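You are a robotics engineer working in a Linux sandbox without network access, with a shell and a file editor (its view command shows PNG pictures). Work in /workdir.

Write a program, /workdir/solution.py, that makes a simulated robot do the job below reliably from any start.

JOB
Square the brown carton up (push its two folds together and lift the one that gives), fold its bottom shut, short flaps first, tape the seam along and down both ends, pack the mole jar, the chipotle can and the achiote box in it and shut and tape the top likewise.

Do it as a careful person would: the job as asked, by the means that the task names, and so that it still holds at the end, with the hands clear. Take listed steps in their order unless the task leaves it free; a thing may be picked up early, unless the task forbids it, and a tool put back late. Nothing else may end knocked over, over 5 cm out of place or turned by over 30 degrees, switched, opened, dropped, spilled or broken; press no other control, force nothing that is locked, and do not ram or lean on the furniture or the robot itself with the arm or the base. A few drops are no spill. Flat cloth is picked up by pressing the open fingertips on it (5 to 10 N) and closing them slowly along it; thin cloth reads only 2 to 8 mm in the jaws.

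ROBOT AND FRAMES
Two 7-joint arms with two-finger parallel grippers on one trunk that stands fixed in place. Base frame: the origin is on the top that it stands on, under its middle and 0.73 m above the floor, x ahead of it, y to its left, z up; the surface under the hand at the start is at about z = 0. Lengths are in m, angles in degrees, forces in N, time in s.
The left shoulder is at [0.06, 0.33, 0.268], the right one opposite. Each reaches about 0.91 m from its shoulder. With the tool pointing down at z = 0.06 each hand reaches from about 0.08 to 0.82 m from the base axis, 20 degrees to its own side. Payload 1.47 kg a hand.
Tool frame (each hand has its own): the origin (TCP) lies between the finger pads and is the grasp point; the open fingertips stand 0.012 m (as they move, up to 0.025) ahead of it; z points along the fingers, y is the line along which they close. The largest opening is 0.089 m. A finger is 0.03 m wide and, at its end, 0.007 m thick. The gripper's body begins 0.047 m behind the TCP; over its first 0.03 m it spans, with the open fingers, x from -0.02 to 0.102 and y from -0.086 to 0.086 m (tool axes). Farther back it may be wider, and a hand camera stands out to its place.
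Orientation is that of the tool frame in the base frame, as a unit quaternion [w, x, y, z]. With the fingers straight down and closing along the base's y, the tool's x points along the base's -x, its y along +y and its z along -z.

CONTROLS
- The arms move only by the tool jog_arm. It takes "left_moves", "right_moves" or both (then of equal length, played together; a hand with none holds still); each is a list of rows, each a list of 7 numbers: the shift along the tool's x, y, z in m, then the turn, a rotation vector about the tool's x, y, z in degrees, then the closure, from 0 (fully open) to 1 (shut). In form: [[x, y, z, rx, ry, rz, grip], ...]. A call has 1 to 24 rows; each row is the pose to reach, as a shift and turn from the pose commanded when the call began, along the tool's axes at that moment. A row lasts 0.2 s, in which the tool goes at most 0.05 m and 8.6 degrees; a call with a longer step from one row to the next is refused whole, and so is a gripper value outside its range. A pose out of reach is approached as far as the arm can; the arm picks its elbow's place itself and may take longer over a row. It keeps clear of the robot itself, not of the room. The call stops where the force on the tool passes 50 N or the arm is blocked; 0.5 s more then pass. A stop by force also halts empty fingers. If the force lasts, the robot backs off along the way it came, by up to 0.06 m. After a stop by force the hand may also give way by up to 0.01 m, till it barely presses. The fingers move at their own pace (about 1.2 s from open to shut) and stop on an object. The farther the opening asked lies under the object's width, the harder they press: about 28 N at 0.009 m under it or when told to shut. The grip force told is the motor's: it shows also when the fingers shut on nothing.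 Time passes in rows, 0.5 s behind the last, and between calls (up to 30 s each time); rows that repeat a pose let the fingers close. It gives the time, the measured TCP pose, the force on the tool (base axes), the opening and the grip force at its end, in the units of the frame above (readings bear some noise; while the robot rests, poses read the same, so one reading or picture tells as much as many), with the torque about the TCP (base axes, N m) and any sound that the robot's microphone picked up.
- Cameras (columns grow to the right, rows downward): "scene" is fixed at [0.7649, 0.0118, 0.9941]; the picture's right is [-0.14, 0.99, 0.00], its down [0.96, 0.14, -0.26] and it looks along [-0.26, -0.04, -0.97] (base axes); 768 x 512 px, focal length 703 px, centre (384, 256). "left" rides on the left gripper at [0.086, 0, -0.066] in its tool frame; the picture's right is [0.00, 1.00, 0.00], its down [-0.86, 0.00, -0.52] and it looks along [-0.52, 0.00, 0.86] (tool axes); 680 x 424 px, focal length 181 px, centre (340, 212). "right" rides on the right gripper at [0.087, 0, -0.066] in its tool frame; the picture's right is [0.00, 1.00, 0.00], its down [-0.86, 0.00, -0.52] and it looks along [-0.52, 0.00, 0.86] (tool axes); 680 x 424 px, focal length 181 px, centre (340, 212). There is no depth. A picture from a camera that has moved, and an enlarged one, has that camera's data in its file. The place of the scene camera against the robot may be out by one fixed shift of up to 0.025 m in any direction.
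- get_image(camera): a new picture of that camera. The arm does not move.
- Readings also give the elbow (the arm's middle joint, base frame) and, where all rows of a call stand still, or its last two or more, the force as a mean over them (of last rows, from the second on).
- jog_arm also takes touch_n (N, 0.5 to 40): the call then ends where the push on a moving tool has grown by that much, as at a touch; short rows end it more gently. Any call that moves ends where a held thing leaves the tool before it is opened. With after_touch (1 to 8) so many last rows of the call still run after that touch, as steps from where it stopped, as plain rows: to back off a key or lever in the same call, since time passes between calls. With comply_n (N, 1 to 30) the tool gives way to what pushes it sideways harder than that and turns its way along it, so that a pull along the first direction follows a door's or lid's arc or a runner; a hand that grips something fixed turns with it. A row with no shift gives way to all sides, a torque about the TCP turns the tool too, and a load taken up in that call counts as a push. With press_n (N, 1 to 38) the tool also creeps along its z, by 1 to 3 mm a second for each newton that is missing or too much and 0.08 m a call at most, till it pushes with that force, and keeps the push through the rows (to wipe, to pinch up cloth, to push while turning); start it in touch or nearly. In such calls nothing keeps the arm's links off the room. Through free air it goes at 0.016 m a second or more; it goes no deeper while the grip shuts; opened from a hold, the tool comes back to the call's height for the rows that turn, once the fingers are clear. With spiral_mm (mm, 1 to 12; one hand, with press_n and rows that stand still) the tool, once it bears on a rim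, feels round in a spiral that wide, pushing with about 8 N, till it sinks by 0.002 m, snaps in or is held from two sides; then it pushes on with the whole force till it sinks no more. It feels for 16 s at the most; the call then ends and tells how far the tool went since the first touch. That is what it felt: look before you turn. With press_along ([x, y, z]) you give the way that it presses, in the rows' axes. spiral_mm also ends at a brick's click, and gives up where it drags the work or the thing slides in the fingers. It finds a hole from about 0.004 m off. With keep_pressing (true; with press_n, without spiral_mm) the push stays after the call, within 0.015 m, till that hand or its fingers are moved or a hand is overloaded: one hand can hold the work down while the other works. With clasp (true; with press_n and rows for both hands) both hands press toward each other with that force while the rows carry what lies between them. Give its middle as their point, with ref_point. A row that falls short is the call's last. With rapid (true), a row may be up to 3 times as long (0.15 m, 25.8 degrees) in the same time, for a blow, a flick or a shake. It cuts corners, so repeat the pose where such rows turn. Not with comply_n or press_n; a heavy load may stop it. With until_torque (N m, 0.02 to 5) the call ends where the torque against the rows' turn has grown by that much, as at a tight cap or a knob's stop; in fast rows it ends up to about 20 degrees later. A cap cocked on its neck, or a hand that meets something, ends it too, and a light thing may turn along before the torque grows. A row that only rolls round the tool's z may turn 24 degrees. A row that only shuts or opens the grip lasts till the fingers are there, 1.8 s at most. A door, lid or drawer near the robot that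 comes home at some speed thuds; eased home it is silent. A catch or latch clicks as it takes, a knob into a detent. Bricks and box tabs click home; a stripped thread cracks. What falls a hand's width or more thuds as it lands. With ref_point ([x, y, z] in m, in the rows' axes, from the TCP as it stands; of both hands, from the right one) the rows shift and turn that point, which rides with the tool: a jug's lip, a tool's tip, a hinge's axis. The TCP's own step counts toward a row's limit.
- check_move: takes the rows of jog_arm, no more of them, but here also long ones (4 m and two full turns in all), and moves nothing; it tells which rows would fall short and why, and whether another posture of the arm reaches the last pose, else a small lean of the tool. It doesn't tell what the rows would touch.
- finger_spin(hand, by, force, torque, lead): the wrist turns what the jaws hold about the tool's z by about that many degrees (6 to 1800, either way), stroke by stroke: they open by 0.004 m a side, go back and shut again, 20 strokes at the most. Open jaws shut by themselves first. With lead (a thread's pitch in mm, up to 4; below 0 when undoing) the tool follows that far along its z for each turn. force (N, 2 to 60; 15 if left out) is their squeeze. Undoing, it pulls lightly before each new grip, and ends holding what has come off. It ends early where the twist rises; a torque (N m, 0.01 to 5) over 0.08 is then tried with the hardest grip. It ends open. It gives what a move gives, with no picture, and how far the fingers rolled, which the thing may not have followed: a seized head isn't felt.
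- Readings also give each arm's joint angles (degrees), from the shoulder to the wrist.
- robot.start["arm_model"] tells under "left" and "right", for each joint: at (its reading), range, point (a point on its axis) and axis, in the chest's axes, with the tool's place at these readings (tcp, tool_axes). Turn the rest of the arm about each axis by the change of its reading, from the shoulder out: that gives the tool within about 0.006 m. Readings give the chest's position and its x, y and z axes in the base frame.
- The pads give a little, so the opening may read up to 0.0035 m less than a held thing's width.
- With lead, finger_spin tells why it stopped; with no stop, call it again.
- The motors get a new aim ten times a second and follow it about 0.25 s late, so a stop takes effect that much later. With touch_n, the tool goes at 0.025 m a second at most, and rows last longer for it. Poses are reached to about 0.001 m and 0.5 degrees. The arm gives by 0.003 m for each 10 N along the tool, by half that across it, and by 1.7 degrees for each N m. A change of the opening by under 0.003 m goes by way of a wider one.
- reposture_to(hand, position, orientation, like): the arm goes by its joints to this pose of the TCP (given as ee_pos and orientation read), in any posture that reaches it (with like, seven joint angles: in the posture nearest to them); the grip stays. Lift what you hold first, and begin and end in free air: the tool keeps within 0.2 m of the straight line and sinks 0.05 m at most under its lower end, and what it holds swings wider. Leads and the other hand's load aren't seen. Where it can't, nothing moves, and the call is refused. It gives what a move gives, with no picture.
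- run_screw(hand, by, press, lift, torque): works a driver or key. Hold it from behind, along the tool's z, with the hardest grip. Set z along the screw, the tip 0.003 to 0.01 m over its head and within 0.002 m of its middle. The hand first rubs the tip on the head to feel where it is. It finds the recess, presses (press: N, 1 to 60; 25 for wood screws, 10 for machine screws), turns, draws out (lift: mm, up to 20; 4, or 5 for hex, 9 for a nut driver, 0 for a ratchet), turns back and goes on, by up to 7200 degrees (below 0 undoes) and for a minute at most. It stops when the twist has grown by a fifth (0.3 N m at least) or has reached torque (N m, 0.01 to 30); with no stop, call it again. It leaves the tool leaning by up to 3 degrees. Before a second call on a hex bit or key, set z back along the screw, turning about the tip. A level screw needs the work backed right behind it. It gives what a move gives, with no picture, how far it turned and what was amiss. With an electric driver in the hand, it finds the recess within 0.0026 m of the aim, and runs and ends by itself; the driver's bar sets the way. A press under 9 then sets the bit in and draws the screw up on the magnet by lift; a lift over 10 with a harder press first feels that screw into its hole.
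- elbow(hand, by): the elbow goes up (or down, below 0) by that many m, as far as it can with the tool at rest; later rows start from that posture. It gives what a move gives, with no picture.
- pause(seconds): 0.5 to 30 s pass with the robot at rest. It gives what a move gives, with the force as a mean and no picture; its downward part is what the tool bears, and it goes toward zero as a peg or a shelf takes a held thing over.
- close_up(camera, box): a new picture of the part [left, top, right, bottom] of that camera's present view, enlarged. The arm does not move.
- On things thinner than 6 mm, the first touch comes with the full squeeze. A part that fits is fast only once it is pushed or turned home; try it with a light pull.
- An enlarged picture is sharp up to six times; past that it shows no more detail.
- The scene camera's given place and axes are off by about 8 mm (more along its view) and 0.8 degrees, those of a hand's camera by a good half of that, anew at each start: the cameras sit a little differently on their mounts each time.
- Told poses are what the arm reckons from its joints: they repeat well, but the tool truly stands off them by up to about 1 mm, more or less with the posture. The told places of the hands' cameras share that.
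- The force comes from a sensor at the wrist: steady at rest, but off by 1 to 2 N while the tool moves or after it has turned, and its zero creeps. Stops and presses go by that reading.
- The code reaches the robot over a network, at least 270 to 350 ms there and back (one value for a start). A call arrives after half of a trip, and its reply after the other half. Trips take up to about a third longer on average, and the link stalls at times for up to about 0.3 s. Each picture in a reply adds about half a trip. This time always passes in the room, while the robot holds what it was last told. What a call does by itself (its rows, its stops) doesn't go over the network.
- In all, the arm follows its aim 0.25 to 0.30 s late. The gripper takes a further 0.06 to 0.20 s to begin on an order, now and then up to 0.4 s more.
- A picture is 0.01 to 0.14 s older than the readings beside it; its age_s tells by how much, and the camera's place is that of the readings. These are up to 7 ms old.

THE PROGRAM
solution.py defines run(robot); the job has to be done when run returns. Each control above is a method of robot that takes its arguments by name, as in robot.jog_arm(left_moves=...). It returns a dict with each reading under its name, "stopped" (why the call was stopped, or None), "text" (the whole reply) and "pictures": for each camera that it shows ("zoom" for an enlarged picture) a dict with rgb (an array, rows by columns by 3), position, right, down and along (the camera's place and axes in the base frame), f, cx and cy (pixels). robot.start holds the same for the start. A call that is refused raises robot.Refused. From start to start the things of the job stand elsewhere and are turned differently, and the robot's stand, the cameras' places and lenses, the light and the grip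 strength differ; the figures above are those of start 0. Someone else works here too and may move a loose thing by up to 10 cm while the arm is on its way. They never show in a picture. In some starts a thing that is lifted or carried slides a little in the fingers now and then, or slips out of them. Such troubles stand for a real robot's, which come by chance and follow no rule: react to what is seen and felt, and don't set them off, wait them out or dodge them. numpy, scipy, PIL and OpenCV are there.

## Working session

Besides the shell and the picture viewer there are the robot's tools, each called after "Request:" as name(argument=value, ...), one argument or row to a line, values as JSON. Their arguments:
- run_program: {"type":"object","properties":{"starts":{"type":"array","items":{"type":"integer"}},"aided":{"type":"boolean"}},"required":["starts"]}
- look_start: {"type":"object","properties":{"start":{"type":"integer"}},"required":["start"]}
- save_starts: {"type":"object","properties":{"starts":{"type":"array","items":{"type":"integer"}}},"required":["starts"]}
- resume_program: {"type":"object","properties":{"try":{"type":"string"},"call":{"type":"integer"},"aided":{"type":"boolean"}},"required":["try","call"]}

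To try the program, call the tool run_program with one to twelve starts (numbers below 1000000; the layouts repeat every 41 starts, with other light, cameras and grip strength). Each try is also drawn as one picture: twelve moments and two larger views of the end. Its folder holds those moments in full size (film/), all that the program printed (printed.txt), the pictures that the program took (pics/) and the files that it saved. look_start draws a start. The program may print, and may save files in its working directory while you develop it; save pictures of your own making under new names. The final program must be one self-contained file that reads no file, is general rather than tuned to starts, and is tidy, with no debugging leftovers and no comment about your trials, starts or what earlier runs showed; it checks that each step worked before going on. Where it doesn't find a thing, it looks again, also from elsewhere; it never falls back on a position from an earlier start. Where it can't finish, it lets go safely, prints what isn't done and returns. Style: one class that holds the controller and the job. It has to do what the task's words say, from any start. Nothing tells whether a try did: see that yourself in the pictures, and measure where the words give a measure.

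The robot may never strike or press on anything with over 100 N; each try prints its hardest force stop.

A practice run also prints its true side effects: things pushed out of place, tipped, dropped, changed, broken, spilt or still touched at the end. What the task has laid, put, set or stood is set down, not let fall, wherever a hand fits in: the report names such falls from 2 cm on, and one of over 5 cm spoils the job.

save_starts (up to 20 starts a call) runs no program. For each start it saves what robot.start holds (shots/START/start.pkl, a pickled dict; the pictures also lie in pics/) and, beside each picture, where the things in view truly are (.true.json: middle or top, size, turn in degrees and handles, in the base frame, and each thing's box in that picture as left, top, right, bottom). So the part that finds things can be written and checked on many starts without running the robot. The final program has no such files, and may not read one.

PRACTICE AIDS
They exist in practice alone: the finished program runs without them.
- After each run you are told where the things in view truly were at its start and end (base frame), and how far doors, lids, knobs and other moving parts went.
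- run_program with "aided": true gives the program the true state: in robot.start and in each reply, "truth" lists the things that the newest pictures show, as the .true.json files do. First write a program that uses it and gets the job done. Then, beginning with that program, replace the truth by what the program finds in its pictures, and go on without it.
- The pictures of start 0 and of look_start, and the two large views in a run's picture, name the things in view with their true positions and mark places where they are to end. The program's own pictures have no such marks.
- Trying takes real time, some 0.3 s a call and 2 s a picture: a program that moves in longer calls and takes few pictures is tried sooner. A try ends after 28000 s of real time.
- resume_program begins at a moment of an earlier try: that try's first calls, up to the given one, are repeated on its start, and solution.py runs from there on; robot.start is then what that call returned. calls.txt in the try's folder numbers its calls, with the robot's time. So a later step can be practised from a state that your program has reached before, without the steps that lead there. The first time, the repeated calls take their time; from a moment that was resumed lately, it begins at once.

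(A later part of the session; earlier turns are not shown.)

```bash
cd /workdir && cp exp.py dev/exp_tape.py && python3 - <<'EOF'
import tab,numpy as np,pickle
for s in range(41):
    T=tab.truth(s)
    try:
        A=np.array(T['brown carton left wall']['centre']);B=np.array(T['brown carton back wall']['centre']); u=(B-A)/np.linalg.norm(B-A); c=A+.12*u
    except KeyError: print(s,'?'); continue
    f=lambda n:(np.round(np.array(T[n]['centre'][:2])-c[:2],2).tolist(),int(T[n]['yaw'])) if n in T else None
    print(s,c[:2].round(2),int(np.degrees(np.arctan2(-u[0],u[1]))),'lf',f('carton leaflet'),'tr',f('aluminum tray'),'gun',f('red tape gun'))
EOF
```

```text
0 [ 0.54 -0.11] -6 lf ([-0.29, 0.09], 78) tr ([0.06, 0.36], -1) gun ([-0.04, -0.35], 170)
1 [ 0.56 -0.05] -11 lf ([-0.34, 0.0], 93) tr ([-0.17, 0.37], -102) gun ([-0.04, -0.35], 171)
2 [ 0.54 -0.1 ] 2 lf ([-0.3, 0.01], 85) tr ([-0.04, 0.4], 75) gun None
3 [0.5 0. ] -5 lf ([-0.3, -0.05], 83) tr ([-0.03, 0.3], 79) gun ([-0.01, -0.38], 176)
4 [ 0.56 -0.09] -25 lf ([-0.31, -0.03], 91) tr ([-0.07, 0.36], -66) gun None
5 ?
6 [ 0.63 -0.09] 17 lf ([-0.39, 0.07], 89) tr ([-0.08, 0.36], -61) gun ([-0.01, -0.34], 174)
7 [ 0.56 -0.13] 10 lf ([-0.27, -0.01], 90) tr ([0.03, 0.4], -89) gun None
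8 [0.56 0.03] 6 lf ([-0.29, -0.12], 84) tr ([-0.09, 0.32], 95) gun None
9 [ 0.56 -0.16] -3 lf ([-0.34, 0.03], 90) tr ([-0.05, 0.39], 75) gun None
10 [ 0.53 -0.12] -14 lf ([-0.29, -0.02], 92) tr ([-0.12, 0.32], -84) gun ([-0.0, -0.32], -175)
11 ?
12 ?
13 [ 0.59 -0.1 ] 8 lf ([-0.33, 0.07], 87) tr None gun ([0.01, -0.37], -172)
14 [ 0.53 -0.13] 0 lf ([-0.31, 0.0], 90) tr ([-0.12, 0.38], 115) gun ([-0.02, -0.34], -180)
15 [ 0.53 -0.1 ] 5 lf ([-0.28, -0.03], 93) tr ([-0.11, 0.35], -120) gun ([-0.01, -0.4], -160)
16 [ 0.6  -0.03] -6 lf ([-0.33, 0.03], 76) tr None gun None
17 ?
18 ?
19 [ 0.5  -0.16] -10 lf ([-0.3, 0.1], 91) tr None gun ([0.01, -0.33], 177)
20 [0.55 0.02] -3 lf ([-0.34, -0.06], 80) tr ([-0.11, 0.3], 98) gun None
21 [ 0.61 -0.06] 3 lf ([-0.34, 0.03], 74) tr None gun None
22 [ 0.56 -0.13] -4 lf ([-0.34, 0.01], 90) tr ([-0.15, 0.4], 126) gun ([-0.05, -0.33], -180)
23 ?
24 [ 0.59 -0.13] -5 lf ([-0.34, -0.08], 90) tr ([-0.1, 0.36], -110) gun ([-0.04, -0.32], 175)
25 [ 0.55 -0.09] 31 lf ([-0.34, 0.05], 100) tr ([-0.14, 0.41], -107) gun None
26 [ 0.61 -0.16] 0 lf ([-0.37, 0.14], 70) tr None gun ([-0.01, -0.32], -166)
27 [ 0.53 -0.08] 0 lf ([-0.31, 0.0], 90) tr ([-0.14, 0.39], -114) gun ([-0.02, -0.34], -180)
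28 [ 0.56 -0.08] 1 lf ([-0.32, -0.02], 86) tr ([-0.11, 0.37], -79) gun None
29 [ 0.65 -0.08] -2 lf ([-0.37, 0.06], 94) tr ([-0.05, 0.39], 57) gun None
30 ?
31 [ 0.6  -0.07] 17 lf ([-0.33, 0.05], 84) tr None gun None
32 [ 0.58 -0.03] -11 lf ([-0.31, -0.02], 82) tr ([-0.11, 0.32], -86) gun None
33 ?
34 [ 0.65 -0.1 ] -12 lf ([-0.37, 0.09], 86) tr ([-0.05, 0.38], 58) gun None
35 [ 0.54 -0.11] 5 lf ([-0.34, 0.08], 98) tr ([-0.03, 0.37], -129) gun ([-0.04, -0.4], 153)
36 [ 0.6  -0.07] -12 lf ([-0.28, 0.09], 89) tr ([-0.1, 0.4], -87) gun ([-0.02, -0.35], -175)
37 [ 0.5  -0.05] 17 lf ([-0.29, 0.02], 93) tr ([-0.01, 0.37], 103) gun None
38 [ 0.63 -0.12] -8 lf ([-0.23, 0.03], 148) tr ([-0.18, 0.38], 131) gun ([-0.01, -0.37], 166)
39 ?
40 [ 0.53 -0.08] 0 lf ([-0.31, 0.0], 90) tr ([0.01, 0.42], -72) gun ([-0.02, -0.34], -180)
```

```bash
cd /workdir && cat > dev/study.py <<'EOF'
import sys,pickle,types,itertools,time
exec(open('/workdir/src/a_geom.py').read()+open('/workdir/src/c_motion.py').read())
np.set_printoptions(precision=3,suppress=True,linewidth=160)
V=vec; I=np.eye(3)
def packer(xl=.25,yl=-.08,wall=-.63):
    b=Packer(types.SimpleNamespace(start=pickle.load(open('/workdir/shots/27/start.pkl','rb'))))
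    b.things['table']=[block([.4,0,-.05],I,[2,2,.1])]
    b.things['room']=[block([.3,wall-.1,.5],I,[2,.2,2]),block([.3,wall+1.16+.5,.1],I,[1.2,1,.26]),block([0,0,.5],I,[.08,.08,1]),block([-.3,0,.5],I,[.2,3,2])]
    b.things['leaflet']=[block(V(xl+.03,yl,.13),rot(Y,-26),[.01,.42,.3])]
    return b
GUN=np.array([(.233,-.034,0,.014),(.233,-.034,.02,.014),(.233,-.034,-.02,.014),(.129,.026,0,.058),(.19,-.025,0,.03),(-.05,0,0,.02),(-.01,0,0,.02),(.085,0,0,.03)])
def grasp(gam,side,e=.045):
    """tool pose in gun frame (e,n,z)"""
    return V(e,0,.008),frame(V(sin(gam),0,-cos(gam)),V(side,0,0))
def gunpose(c,psi,s,z,t,G):
    a=rot(UP,psi)@X; u=np.cross(UP,a); Rg=rot(a,-t)@frame(-a,-UP)
    o=c+s*u+z*UP-Rg@V(.236,-.033,0)
    return (o+Rg@G[0],Rg@G[1],.75)
def load(G): return np.c_[(GUN[:,:3]-G[0])@G[1],GUN[:,3]]
def library(b,c,psi,H,n=2500):
    rng=np.random.default_rng(1); arm=b.arm['left']
    P=c+(rng.uniform([-.07,-.1,H],[.07,.1,H],(n,3)))@rot(UP,psi).T
    lean=rng.uniform(0,65,n); az=rng.uniform(0,360,n); d=np.c_[sin(lean)*cos(az),sin(lean)*sin(az),-cos(lean)]
    R=np.array([frame(z,rng.normal(size=3)) for z in d]); p=P+.012*UP-d*TIP
    q,e=arm.solve(rng.uniform([-100,-60,-110,40,-170,-70,-170],[100,70,110,150,170,130,170],(n,7)),p,R,25)
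    ok=(e<1e-3)&(arm.slack(q)>10); C,r=b.body('left',q[ok],1); g=gap_to_blocks(C,r,b.blocks())>.025
    return C[g],r,np.c_[(P-c)@rot(UP,psi),lean,az][ok][g],q[ok][g]
if __name__=='__main__':
  H=float(sys.argv[1])
  for c in (V(.56,-.16,0),V(.56,-.03,0)):
    for psi in (-15,10,35,55,75):
      b=packer(); C,r,info,ql=library(b,c,psi,H); out=[]
      for gam in (-30,0,25):
        best=(-1,)
        for side in (-1,1):
          G=grasp(gam,side); b.load['right']=load(G); g=lambda *w:gunpose(c,psi,*w,G)
          path=[g(.136,H-.05,30),g(.136,H-.05,48),g(.136,H+.015,48),g(0,H+.012,10),g(-.136,H+.012,0),g(-.14,H-.05,0)]
          hg=b.hand_gap('right',path)
          if hg<.012: continue
          q=b.arm['right'].postures(*path[0][:2],b.joints('right'),b.rng,200)
          if not len(q): continue
          m,tr=b.follow('right',q,path); n=len(densify(path[:3]))
          for k in np.flatnonzero(m>.3)[:12]:
              D,rr=b.body('right',tr[k,[0,n//2,n-1]],.75); gp=gap_to_balls(C,r,D.reshape(-1,3),np.tile(rr,3)); j=gp.argmax()
              best=max(best,(round(float(gp[j]),3),side,round(float(m[k]),1)))
        out.append(best)
      print(H,c[:2],psi,*out,flush=True)
EOF
export OMP_NUM_THREADS=1 OPENBLAS_NUM_THREADS=1; time (python3 dev/study.py .107 > /tmp/a & python3 dev/study.py .19 >/tmp/b; wait); cat /tmp/a /tmp/b
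```

```text
0.107 [ 0.56 -0.16] -15 (-1,) (-1,) (0.002, -1, 1.0)
0.107 [ 0.56 -0.16] 10 (-1,) (-1,) (-1,)
0.107 [ 0.56 -0.16] 35 (-1,) (-1,) (-1,)
0.107 [ 0.56 -0.16] 55 (-1,) (-1,) (-1,)
0.107 [ 0.56 -0.16] 75 (-1,) (-1,) (-1,)
0.107 [ 0.56 -0.03] -15 (-1,) (-1,) (-1,)
0.107 [ 0.56 -0.03] 10 (-1,) (-1,) (0.02, 1, 0.8)
0.107 [ 0.56 -0.03] 35 (-1,) (-1,) (-1,)
0.107 [ 0.56 -0.03] 55 (-1,) (-1,) (-1,)
0.107 [ 0.56 -0.03] 75 (-1,) (-1,) (-1,)
0.19 [ 0.56 -0.16] -15 (-1,) (0.009, 1, 0.5) (0.006, 1, 1.0)
0.19 [ 0.56 -0.16] 10 (-1,) (-1,) (0.029, 1, 1.0)
0.19 [ 0.56 -0.16] 35 (-1,) (-1,) (0.047, 1, 0.6)
0.19 [ 0.56 -0.16] 55 (-1,) (-1,) (0.099, 1, 0.3)
0.19 [ 0.56 -0.16] 75 (0.126, 1, 0.6) (-1,) (-1,)
0.19 [ 0.56 -0.03] -15 (-1,) (0.031, -1, 0.4) (-1,)
0.19 [ 0.56 -0.03] 10 (-1,) (-1,) (0.013, -1, 1.0)
0.19 [ 0.56 -0.03] 35 (-1,) (-1,) (0.047, 1, 0.6)
0.19 [ 0.56 -0.03] 55 (-1,) (-1,) (0.102, 1, 0.6)
0.19 [ 0.56 -0.03] 75 (-1,) (-1,) (0.144, 1, 0.6)
real	0m12.755s
user	0m17.878s
sys	0m1.769s
```

```bash
cd /workdir && export OMP_NUM_THREADS=1 OPENBLAS_NUM_THREADS=1; sed -e 's/for psi in (-15,10,35,55,75)/for psi in (-30,0,30,60,90,120,150,180,210,240,270,300)/' -e 's/for gam in (-30,0,25)/for gam in (45,65,90,115,140,165)/' -e 's/(V(.56,-.16,0),V(.56,-.03,0))/(V(.55,-.08,0),)/' -e 's/V(side,0,0))/side*V(cos(gam),0,sin(gam)))/' -e 's/print(H,c\[:2\],psi/print(H,psi/' dev/study.py > /tmp/s2.py; time (python3 /tmp/s2.py .107 > /tmp/a & python3 /tmp/s2.py .19 >/tmp/b; wait); cat /tmp/a /tmp/b
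```

```text
0.107 -30 (-1,) (-1,) (-1,) (-1,) (-1,) (-1,)
0.107 0 (-1,) (-1,) (-1,) (-1,) (-1,) (-1,)
0.107 30 (-1,) (0.023, -1, 0.8) (-1,) (-1,) (-1,) (-1,)
0.107 60 (-1,) (-1,) (-1,) (-1,) (-1,) (-1,)
0.107 90 (-1,) (-1,) (-1,) (-1,) (-1,) (-1,)
0.107 120 (-1,) (-1,) (-1,) (-1,) (-1,) (-1,)
0.107 150 (-1,) (-1,) (-1,) (0.181, 1, 0.3) (-1,) (-1,)
0.107 180 (-1,) (-1,) (-1,) (0.18, 1, 1.0) (0.18, 1, 0.8) (-1,)
0.107 210 (-1,) (-1,) (-1,) (0.186, 1, 1.0) (0.186, 1, 1.0) (-1,)
0.107 240 (-1,) (-1,) (-1,) (-1,) (-1,) (0.182, 1, 0.5)
0.107 270 (-1,) (-1,) (-1,) (-1,) (-1,) (-1,)
0.107 300 (-1,) (-1,) (-1,) (-1,) (-1,) (-1,)
0.19 -30 (-1,) (-1,) (-1,) (-1,) (-1,) (-1,)
0.19 0 (-1,) (-1,) (-1,) (-1,) (-1,) (-1,)
0.19 30 (0.037, -1, 1.0) (0.04, -1, 1.0) (-1,) (-1,) (-1,) (-1,)
0.19 60 (0.129, -1, 0.5) (0.111, -1, 0.6) (-1,) (-1,) (-1,) (-1,)
0.19 90 (-1,) (-1,) (-1,) (-1,) (-1,) (-1,)
0.19 120 (-1,) (-1,) (-1,) (-1,) (-1,) (-1,)
0.19 150 (-1,) (-1,) (-1,) (-1,) (-1,) (-1,)
0.19 180 (-1,) (-1,) (-1,) (0.18, 1, 1.0) (-1,) (0.18, 1, 0.7)
0.19 210 (-1,) (-1,) (-1,) (0.186, 1, 1.0) (0.186, 1, 1.0) (0.186, 1, 0.5)
0.19 240 (-1,) (-1,) (-1,) (-1,) (-1,) (0.182, 1, 1.0)
0.19 270 (-1,) (-1,) (-1,) (-1,) (-1,) (-1,)
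0.19 300 (-1,) (-1,) (-1,) (-1,) (-1,) (-1,)
real	0m15.548s
user	0m26.271s
sys	0m2.067s
```

```bash
cd /workdir
cat dev/common.py > exp.py; cat >> exp.py <<'EOF'
def run(robot):
    b=Dev(robot,state=('020_start27','ready'))
    c=V(.547,-.082,0); u=rot(UP,81.5)@X; a=np.cross(u,UP)
    def g(s,z,t,lat=0,M=np.eye(3),say=True):
        R=M@gunpose(c,u,s,z,t)[1]; b.move({'right':[(c+s*u+z*UP+lat*a-R@ROLLER,R,1)]},step=.005 if say else .02)
        if say or 'heard' in b.reply['text']: gft(b,'%.3f %.3f %d %.3f'%(s,z,t,lat),u)
    b.shift('left',-.005*UP,step=.002)
    g(-.138,.135,0); g(-.125,.135,0); g(-.125,.178,0); b.show()
    g(-.14,.182,0); g(-.135,.21,0); g(-.106,.208,0); b.mark('hop'); g(-.106,.198,0)
    for s in (-.1,-.09,-.08,-.07,-.06,-.04): g(s,.198,0)
    b.show(); b.mark('mid')
    g(-.04,.2,-30); g(-.04,.203,-40); g(-.04,.215,-50); g(-.04,.225,-60); g(-.04,.235,-75);  g(-.04,.26,-60); g(-.04,.28,-60); g(-.04,.3,-60); g(-.04,.32,-50)
    for i in range(2): b.shift('left',V(0,.06,.05))
    b.shift('left',V(0,.15,.05)); b.peek('scene',c+.19*UP,.12); b.mark('cut')
    for lat in (.03,.022,.016,.011):
        g(0,.21,-10,lat,say=False); g(0,.197,-10,lat,say=False); g(.02,.197,-10,lat); g(.02,.21,-10,lat,say=False)
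    g(-.1,.3,-30,say=False); b.show(); b.peek('scene',c+.19*UP,.12)
EOF
python3 build.py exp.py;  python3 dev/mock.py 27 020_start27 ready 2>&1| grep -E "reach|Error|Trouble|halt"
```

```text
halt ['right'] True 
halt ['right'] True 
```

Request:
resume_program(
  try="020_start27",
  call=114,
  aided=true,
)

```text
start 27: the program ran to its end; ended at 308 s after 49 calls; force stops 0; side effects: tape gun is still touched; pressed on wallx- with the arm or base; picture: runs/026_start27/film.png
truly, at the start (base frame, m): mole jar middle [0.476, 0.28, 0.038], turned -104.0 degrees; brown carton inside top [0.575, -0.16, 0.089], turned 90.0 degrees; chipotle can middle [0.389, 0.319, 0.027], turned -122.0 degrees; achiote box middle [0.302, 0.358, 0.019], turned -110.0 degrees; carton leaflet middle [0.22, -0.075, 0.133], turned 90.0 degrees; brown carton left top flap middle [0.44, -0.195, 0.009], turned to 0.0 degrees (shut 90.0, open 0.0); brown carton front top flap middle [0.436, -0.16, 0.002], turned to 0.0 degrees (shut 90.0, open 0.0); brown carton back top flap middle [0.436, 0.01, 0.012], turned to 0.0 degrees (shut 90.0, open 0.0); brown carton left wall middle [0.53, -0.195, 0.009], turned to 2.0 degrees (shut 90.0, open 0.0); aluminum tray middle [0.389, 0.319, 0.007], turned -114.0 degrees; brown carton back wall middle [0.53, 0.01, 0.012], turned to 178.0 degrees (shut 90.0, open 0.0); brown carton left bottom flap middle [0.62, -0.195, 0.009], turned to 0.0 degrees (shut 90.0, open 0.0); brown carton front bottom flap middle [0.624, -0.16, 0.002], turned to 0.0 degrees (shut 90.0, open 0.0); brown carton back bottom flap middle [0.624, 0.01, 0.012], turned to 0.0 degrees (shut 90.0, open 0.0); red tape gun middle [0.511, -0.415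, 0.029], turned -180.0 degrees
truly, at the end (base frame, m): brown carton middle [0.631, -0.094, 0.137], turned 82.0 degrees; mole jar middle [0.476, 0.28, 0.038], turned -104.0 degrees; brown carton inside top [0.545, -0.082, 0.181], turned 82.0 degrees; chipotle can middle [0.389, 0.319, 0.027], turned -122.0 degrees; achiote box middle [0.302, 0.358, 0.019], turned -110.0 degrees; red tape gun middle [0.521, -0.264, 0.385], turned 82.0 degrees; brown carton left bottom flap middle [0.536, -0.157, 0.182], turned to 91.3 degrees (shut 90.0, open 0.0); brown carton left wall middle [0.529, -0.199, 0.137], turned to 87.7 degrees (shut 90.0, open 0.0); brown carton front bottom flap middle [0.588, -0.088, 0.187], turned to 90.3 degrees (shut 90.0, open 0.0); brown carton back bottom flap middle [0.503, -0.07, 0.187], turned to 90.3 degrees (shut 90.0, open 0.0); brown carton right wall middle [0.562, 0.042, 0.137], turned to 87.7 degrees (shut 90.0, open 0.0); brown carton right bottom flap middle [0.555, -0.001, 0.183], turned to 90.1 degrees (shut 90.0, open 0.0); brown carton back wall middle [0.46, -0.064, 0.137], turned to 92.3 degrees (shut 90.0, open 0.0); brown carton right top flap middle [0.562, 0.042, 0.047], turned to -0.0 degrees (shut 90.0, open 0.0); aluminum tray middle [0.389, 0.319, 0.007], turned -114.0 degrees; dial middle [0.36, 0.61, 0.218], turned to 0.0 degrees (shut 0.0, open 355.0)
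truly, parts that move: brown carton left top flap turns from 90 (shut) to 0 (open) degrees: 0 at the start, 0 to 0 on the way, 0 at the end; brown carton front top flap turns from 90 (shut) to 0 (open) degrees: 0 at the start, 0 to 2.8 on the way, 0.9 at the end; brown carton back top flap turns from 90 (shut) to 0 (open) degrees: 0 at the start, -2.2 to 1 on the way, 0.8 at the end; brown carton left wall turns from 90 (shut) to 0 (open) degrees: 2 at the start, 2 to 89 on the way, 87.7 at the end; brown carton back wall turns from 90 (shut) to 0 (open) degrees: 178 at the start, 91 to 178 on the way, 92.3 at the end; brown carton left bottom flap turns from 90 (shut) to 0 (open) degrees: 0 at the start, 0 to 91.3 on the way, 91.3 at the end; brown carton front bottom flap turns from 90 (shut) to 0 (open) degrees: 0 at the start, 0 to 90.3 on the way, 90.3 at the end; brown carton back bottom flap turns from 90 (shut) to 0 (open) degrees: 0 at the start, 0 to 90.3 on the way, 90.3 at the end
000 R(-0.7 0.3 6.9) M0.13 w22.1 L(-0.7 -0.4 10.4)
 wall [87.7] Bb=90 Bt=-2 Fb=90 Ft=3 Lb=91 Rb=90 [0.549, -0.083, 0.181] 82.0 F [-0.5 -0.6 10.4] [ 0.2 -0.7  2.8]
MARK mid 130 t=247
-0.040 0.200 -30 0.000 R(1.7 0.0 2.4) M0.51 w22.1 L(0.1 -1.2 10.7) heard: rip
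-0.040 0.203 -40 0.000 R(0.5 -0.3 -0.1) M-0.13 w22.1 L(-0.2 -1.3 10.8)
-0.040 0.215 -50 0.000 R(-0.1 -0.4 -0.1) M-0.19 w22.1 L(0.1 -1.2 11.0)
halt ['right'] True in row 4 (right hand): the arm was blocked (forearm on something outside); the commanded pos
-0.040 0.225 -60 0.000 R(-0.7 -0.1 0.9) M-0.16 w22.1 L(-0.2 -0.3 4.2) the right forearm leant on something, up to 137 N
halt ['right'] True in row 3 (right hand): the arm was blocked (forearm on something outside); the commanded pos
-0.040 0.235 -75 0.000 R(-0.1 0.2 -0.5) M-0.20 w22.1 L(-0.1 -0.1 3.9) the right forearm leant on something, up to 188 N
halt ['right'] True in row 5 (right hand): the arm was blocked (forearm on something outside); the commanded pos
-0.040 0.260 -60 0.000 R(1.2 -0.3 -0.2) M-0.18 w22.1 L(-0.9 0.6 3.6) the right forearm leant on something, up to 448 N heard: snap
halt ['right'] True in row 3 (right hand): the arm was blocked (forearm on something outside); the commanded pos
-0.040 0.280 -60 0.000 R(-0.5 0.4 -0.3) M-0.18 w22.1 L(0.5 0.9 2.4) the right forearm leant on something, up to 147 N
halt ['right'] True in row 3 (right hand): the arm was blocked (forearm on something outside); the commanded pos
-0.040 0.300 -60 0.000 R(0.5 0.0 0.1) M-0.17 w22.1 L(0.3 0.2 1.7) the right forearm leant on something, up to 148 N
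halt ['right'] True in row 3 (right hand): the arm was blocked (forearm on something outside); the commanded pos
-0.040 0.320 -50 0.000 R(0.2 0.3 -0.2) M-0.18 w22.1 L(0.0 0.1 1.4) the right forearm leant on something, up to 142 N
MARK cut 144 t=276
0.020 0.197 -10 0.030 R(-0.4 0.1 7.2) M0.35 w22.1 L(-0.1 0.1 0.1)
0.020 0.197 -10 0.022 R(0.2 0.2 6.5) M0.49 w22.1 L(-0.1 0.1 0.2)
0.020 0.197 -10 0.016 R(-0.9 0.1 7.7) M0.37 w22.1 L(0.1 -0.3 0.1)
0.000 0.197 -10 0.011 R(0.0 0.1 4.3) M0.29 w22.1 L(0.5 -0.2 0.0) heard: rip
0.020 0.197 -10 0.011 R(-0.8 0.0 7.5) M0.35 w22.1 L(0.4 -0.1 0.0)
halt ['right'] True in row 10 (right hand): the arm was blocked (forearm on something outside); the commanded po
-0.100 0.300 -30 0.000 R(-0.1 -0.6 0.6) M-0.05 w22.1 L(0.3 0.5 0.3) the right forearm leant on something, up to 145 N heard: snap
 wall [87.7] Bb=90 Fb=90 Lb=91 Rb=90 [0.545, -0.082, 0.181] 82.0 F [0.5 0.2 0.3] [-0.6  0.  -3.5]
```

```bash
cd /workdir && ./last.sh 2 600 zoom 2
```

```text
163 307.7 s close_up
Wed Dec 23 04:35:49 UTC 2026
```

View /tmp/m.png

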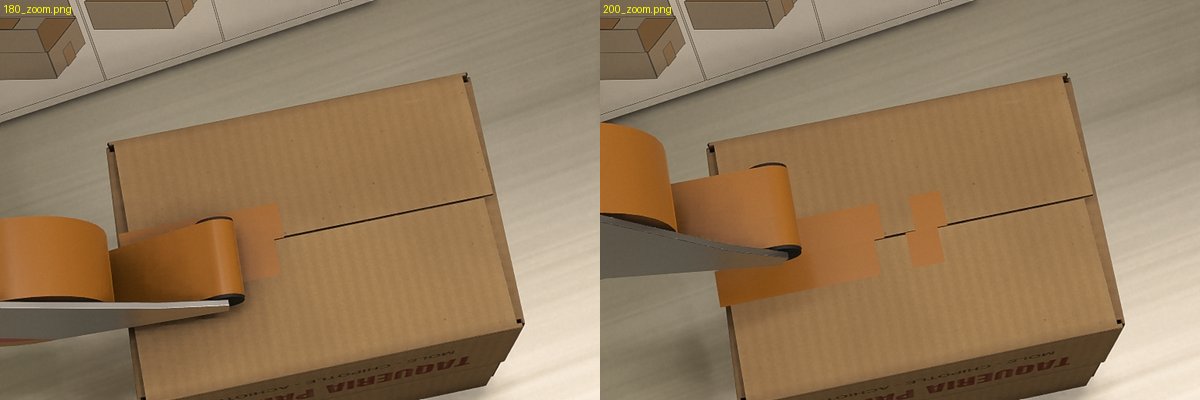

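```bash
cd /workdir && ls && ls src dev runs && wc -l src/*.py dev/*.py
```

```text
__pycache__
base.py
build.py
dev
exp.py
last.sh
mont.py
pics
runs
shots
solution.py
src
start0
tab.py
dev:
__pycache__
common.py
exp_fold.py
exp_long.py
exp_stand.py
exp_tape.py
harness.py
lib.py
mock.py
overlay.py
study.py

runs:
004_start0
005_start0
006_start27
007_start27
008_start27
009_start27
010_start27
011_start27
012_start27
013_start27
014_start27
015_start27
016_start27
017_start27
018_start27
019_start27
020_start27
021_start27
022_start27
023_start27
024_start27
025_start27
026_start27

src:
a_geom.py
c_motion.py
  181 src/a_geom.py
  211 src/c_motion.py
   29 dev/common.py
   36 dev/exp_fold.py
   20 dev/exp_long.py
   41 dev/exp_stand.py
   48 dev/exp_tape.py
   48 dev/harness.py
  143 dev/lib.py
   35 dev/mock.py
   16 dev/overlay.py
   47 dev/study.py
  855 total
```

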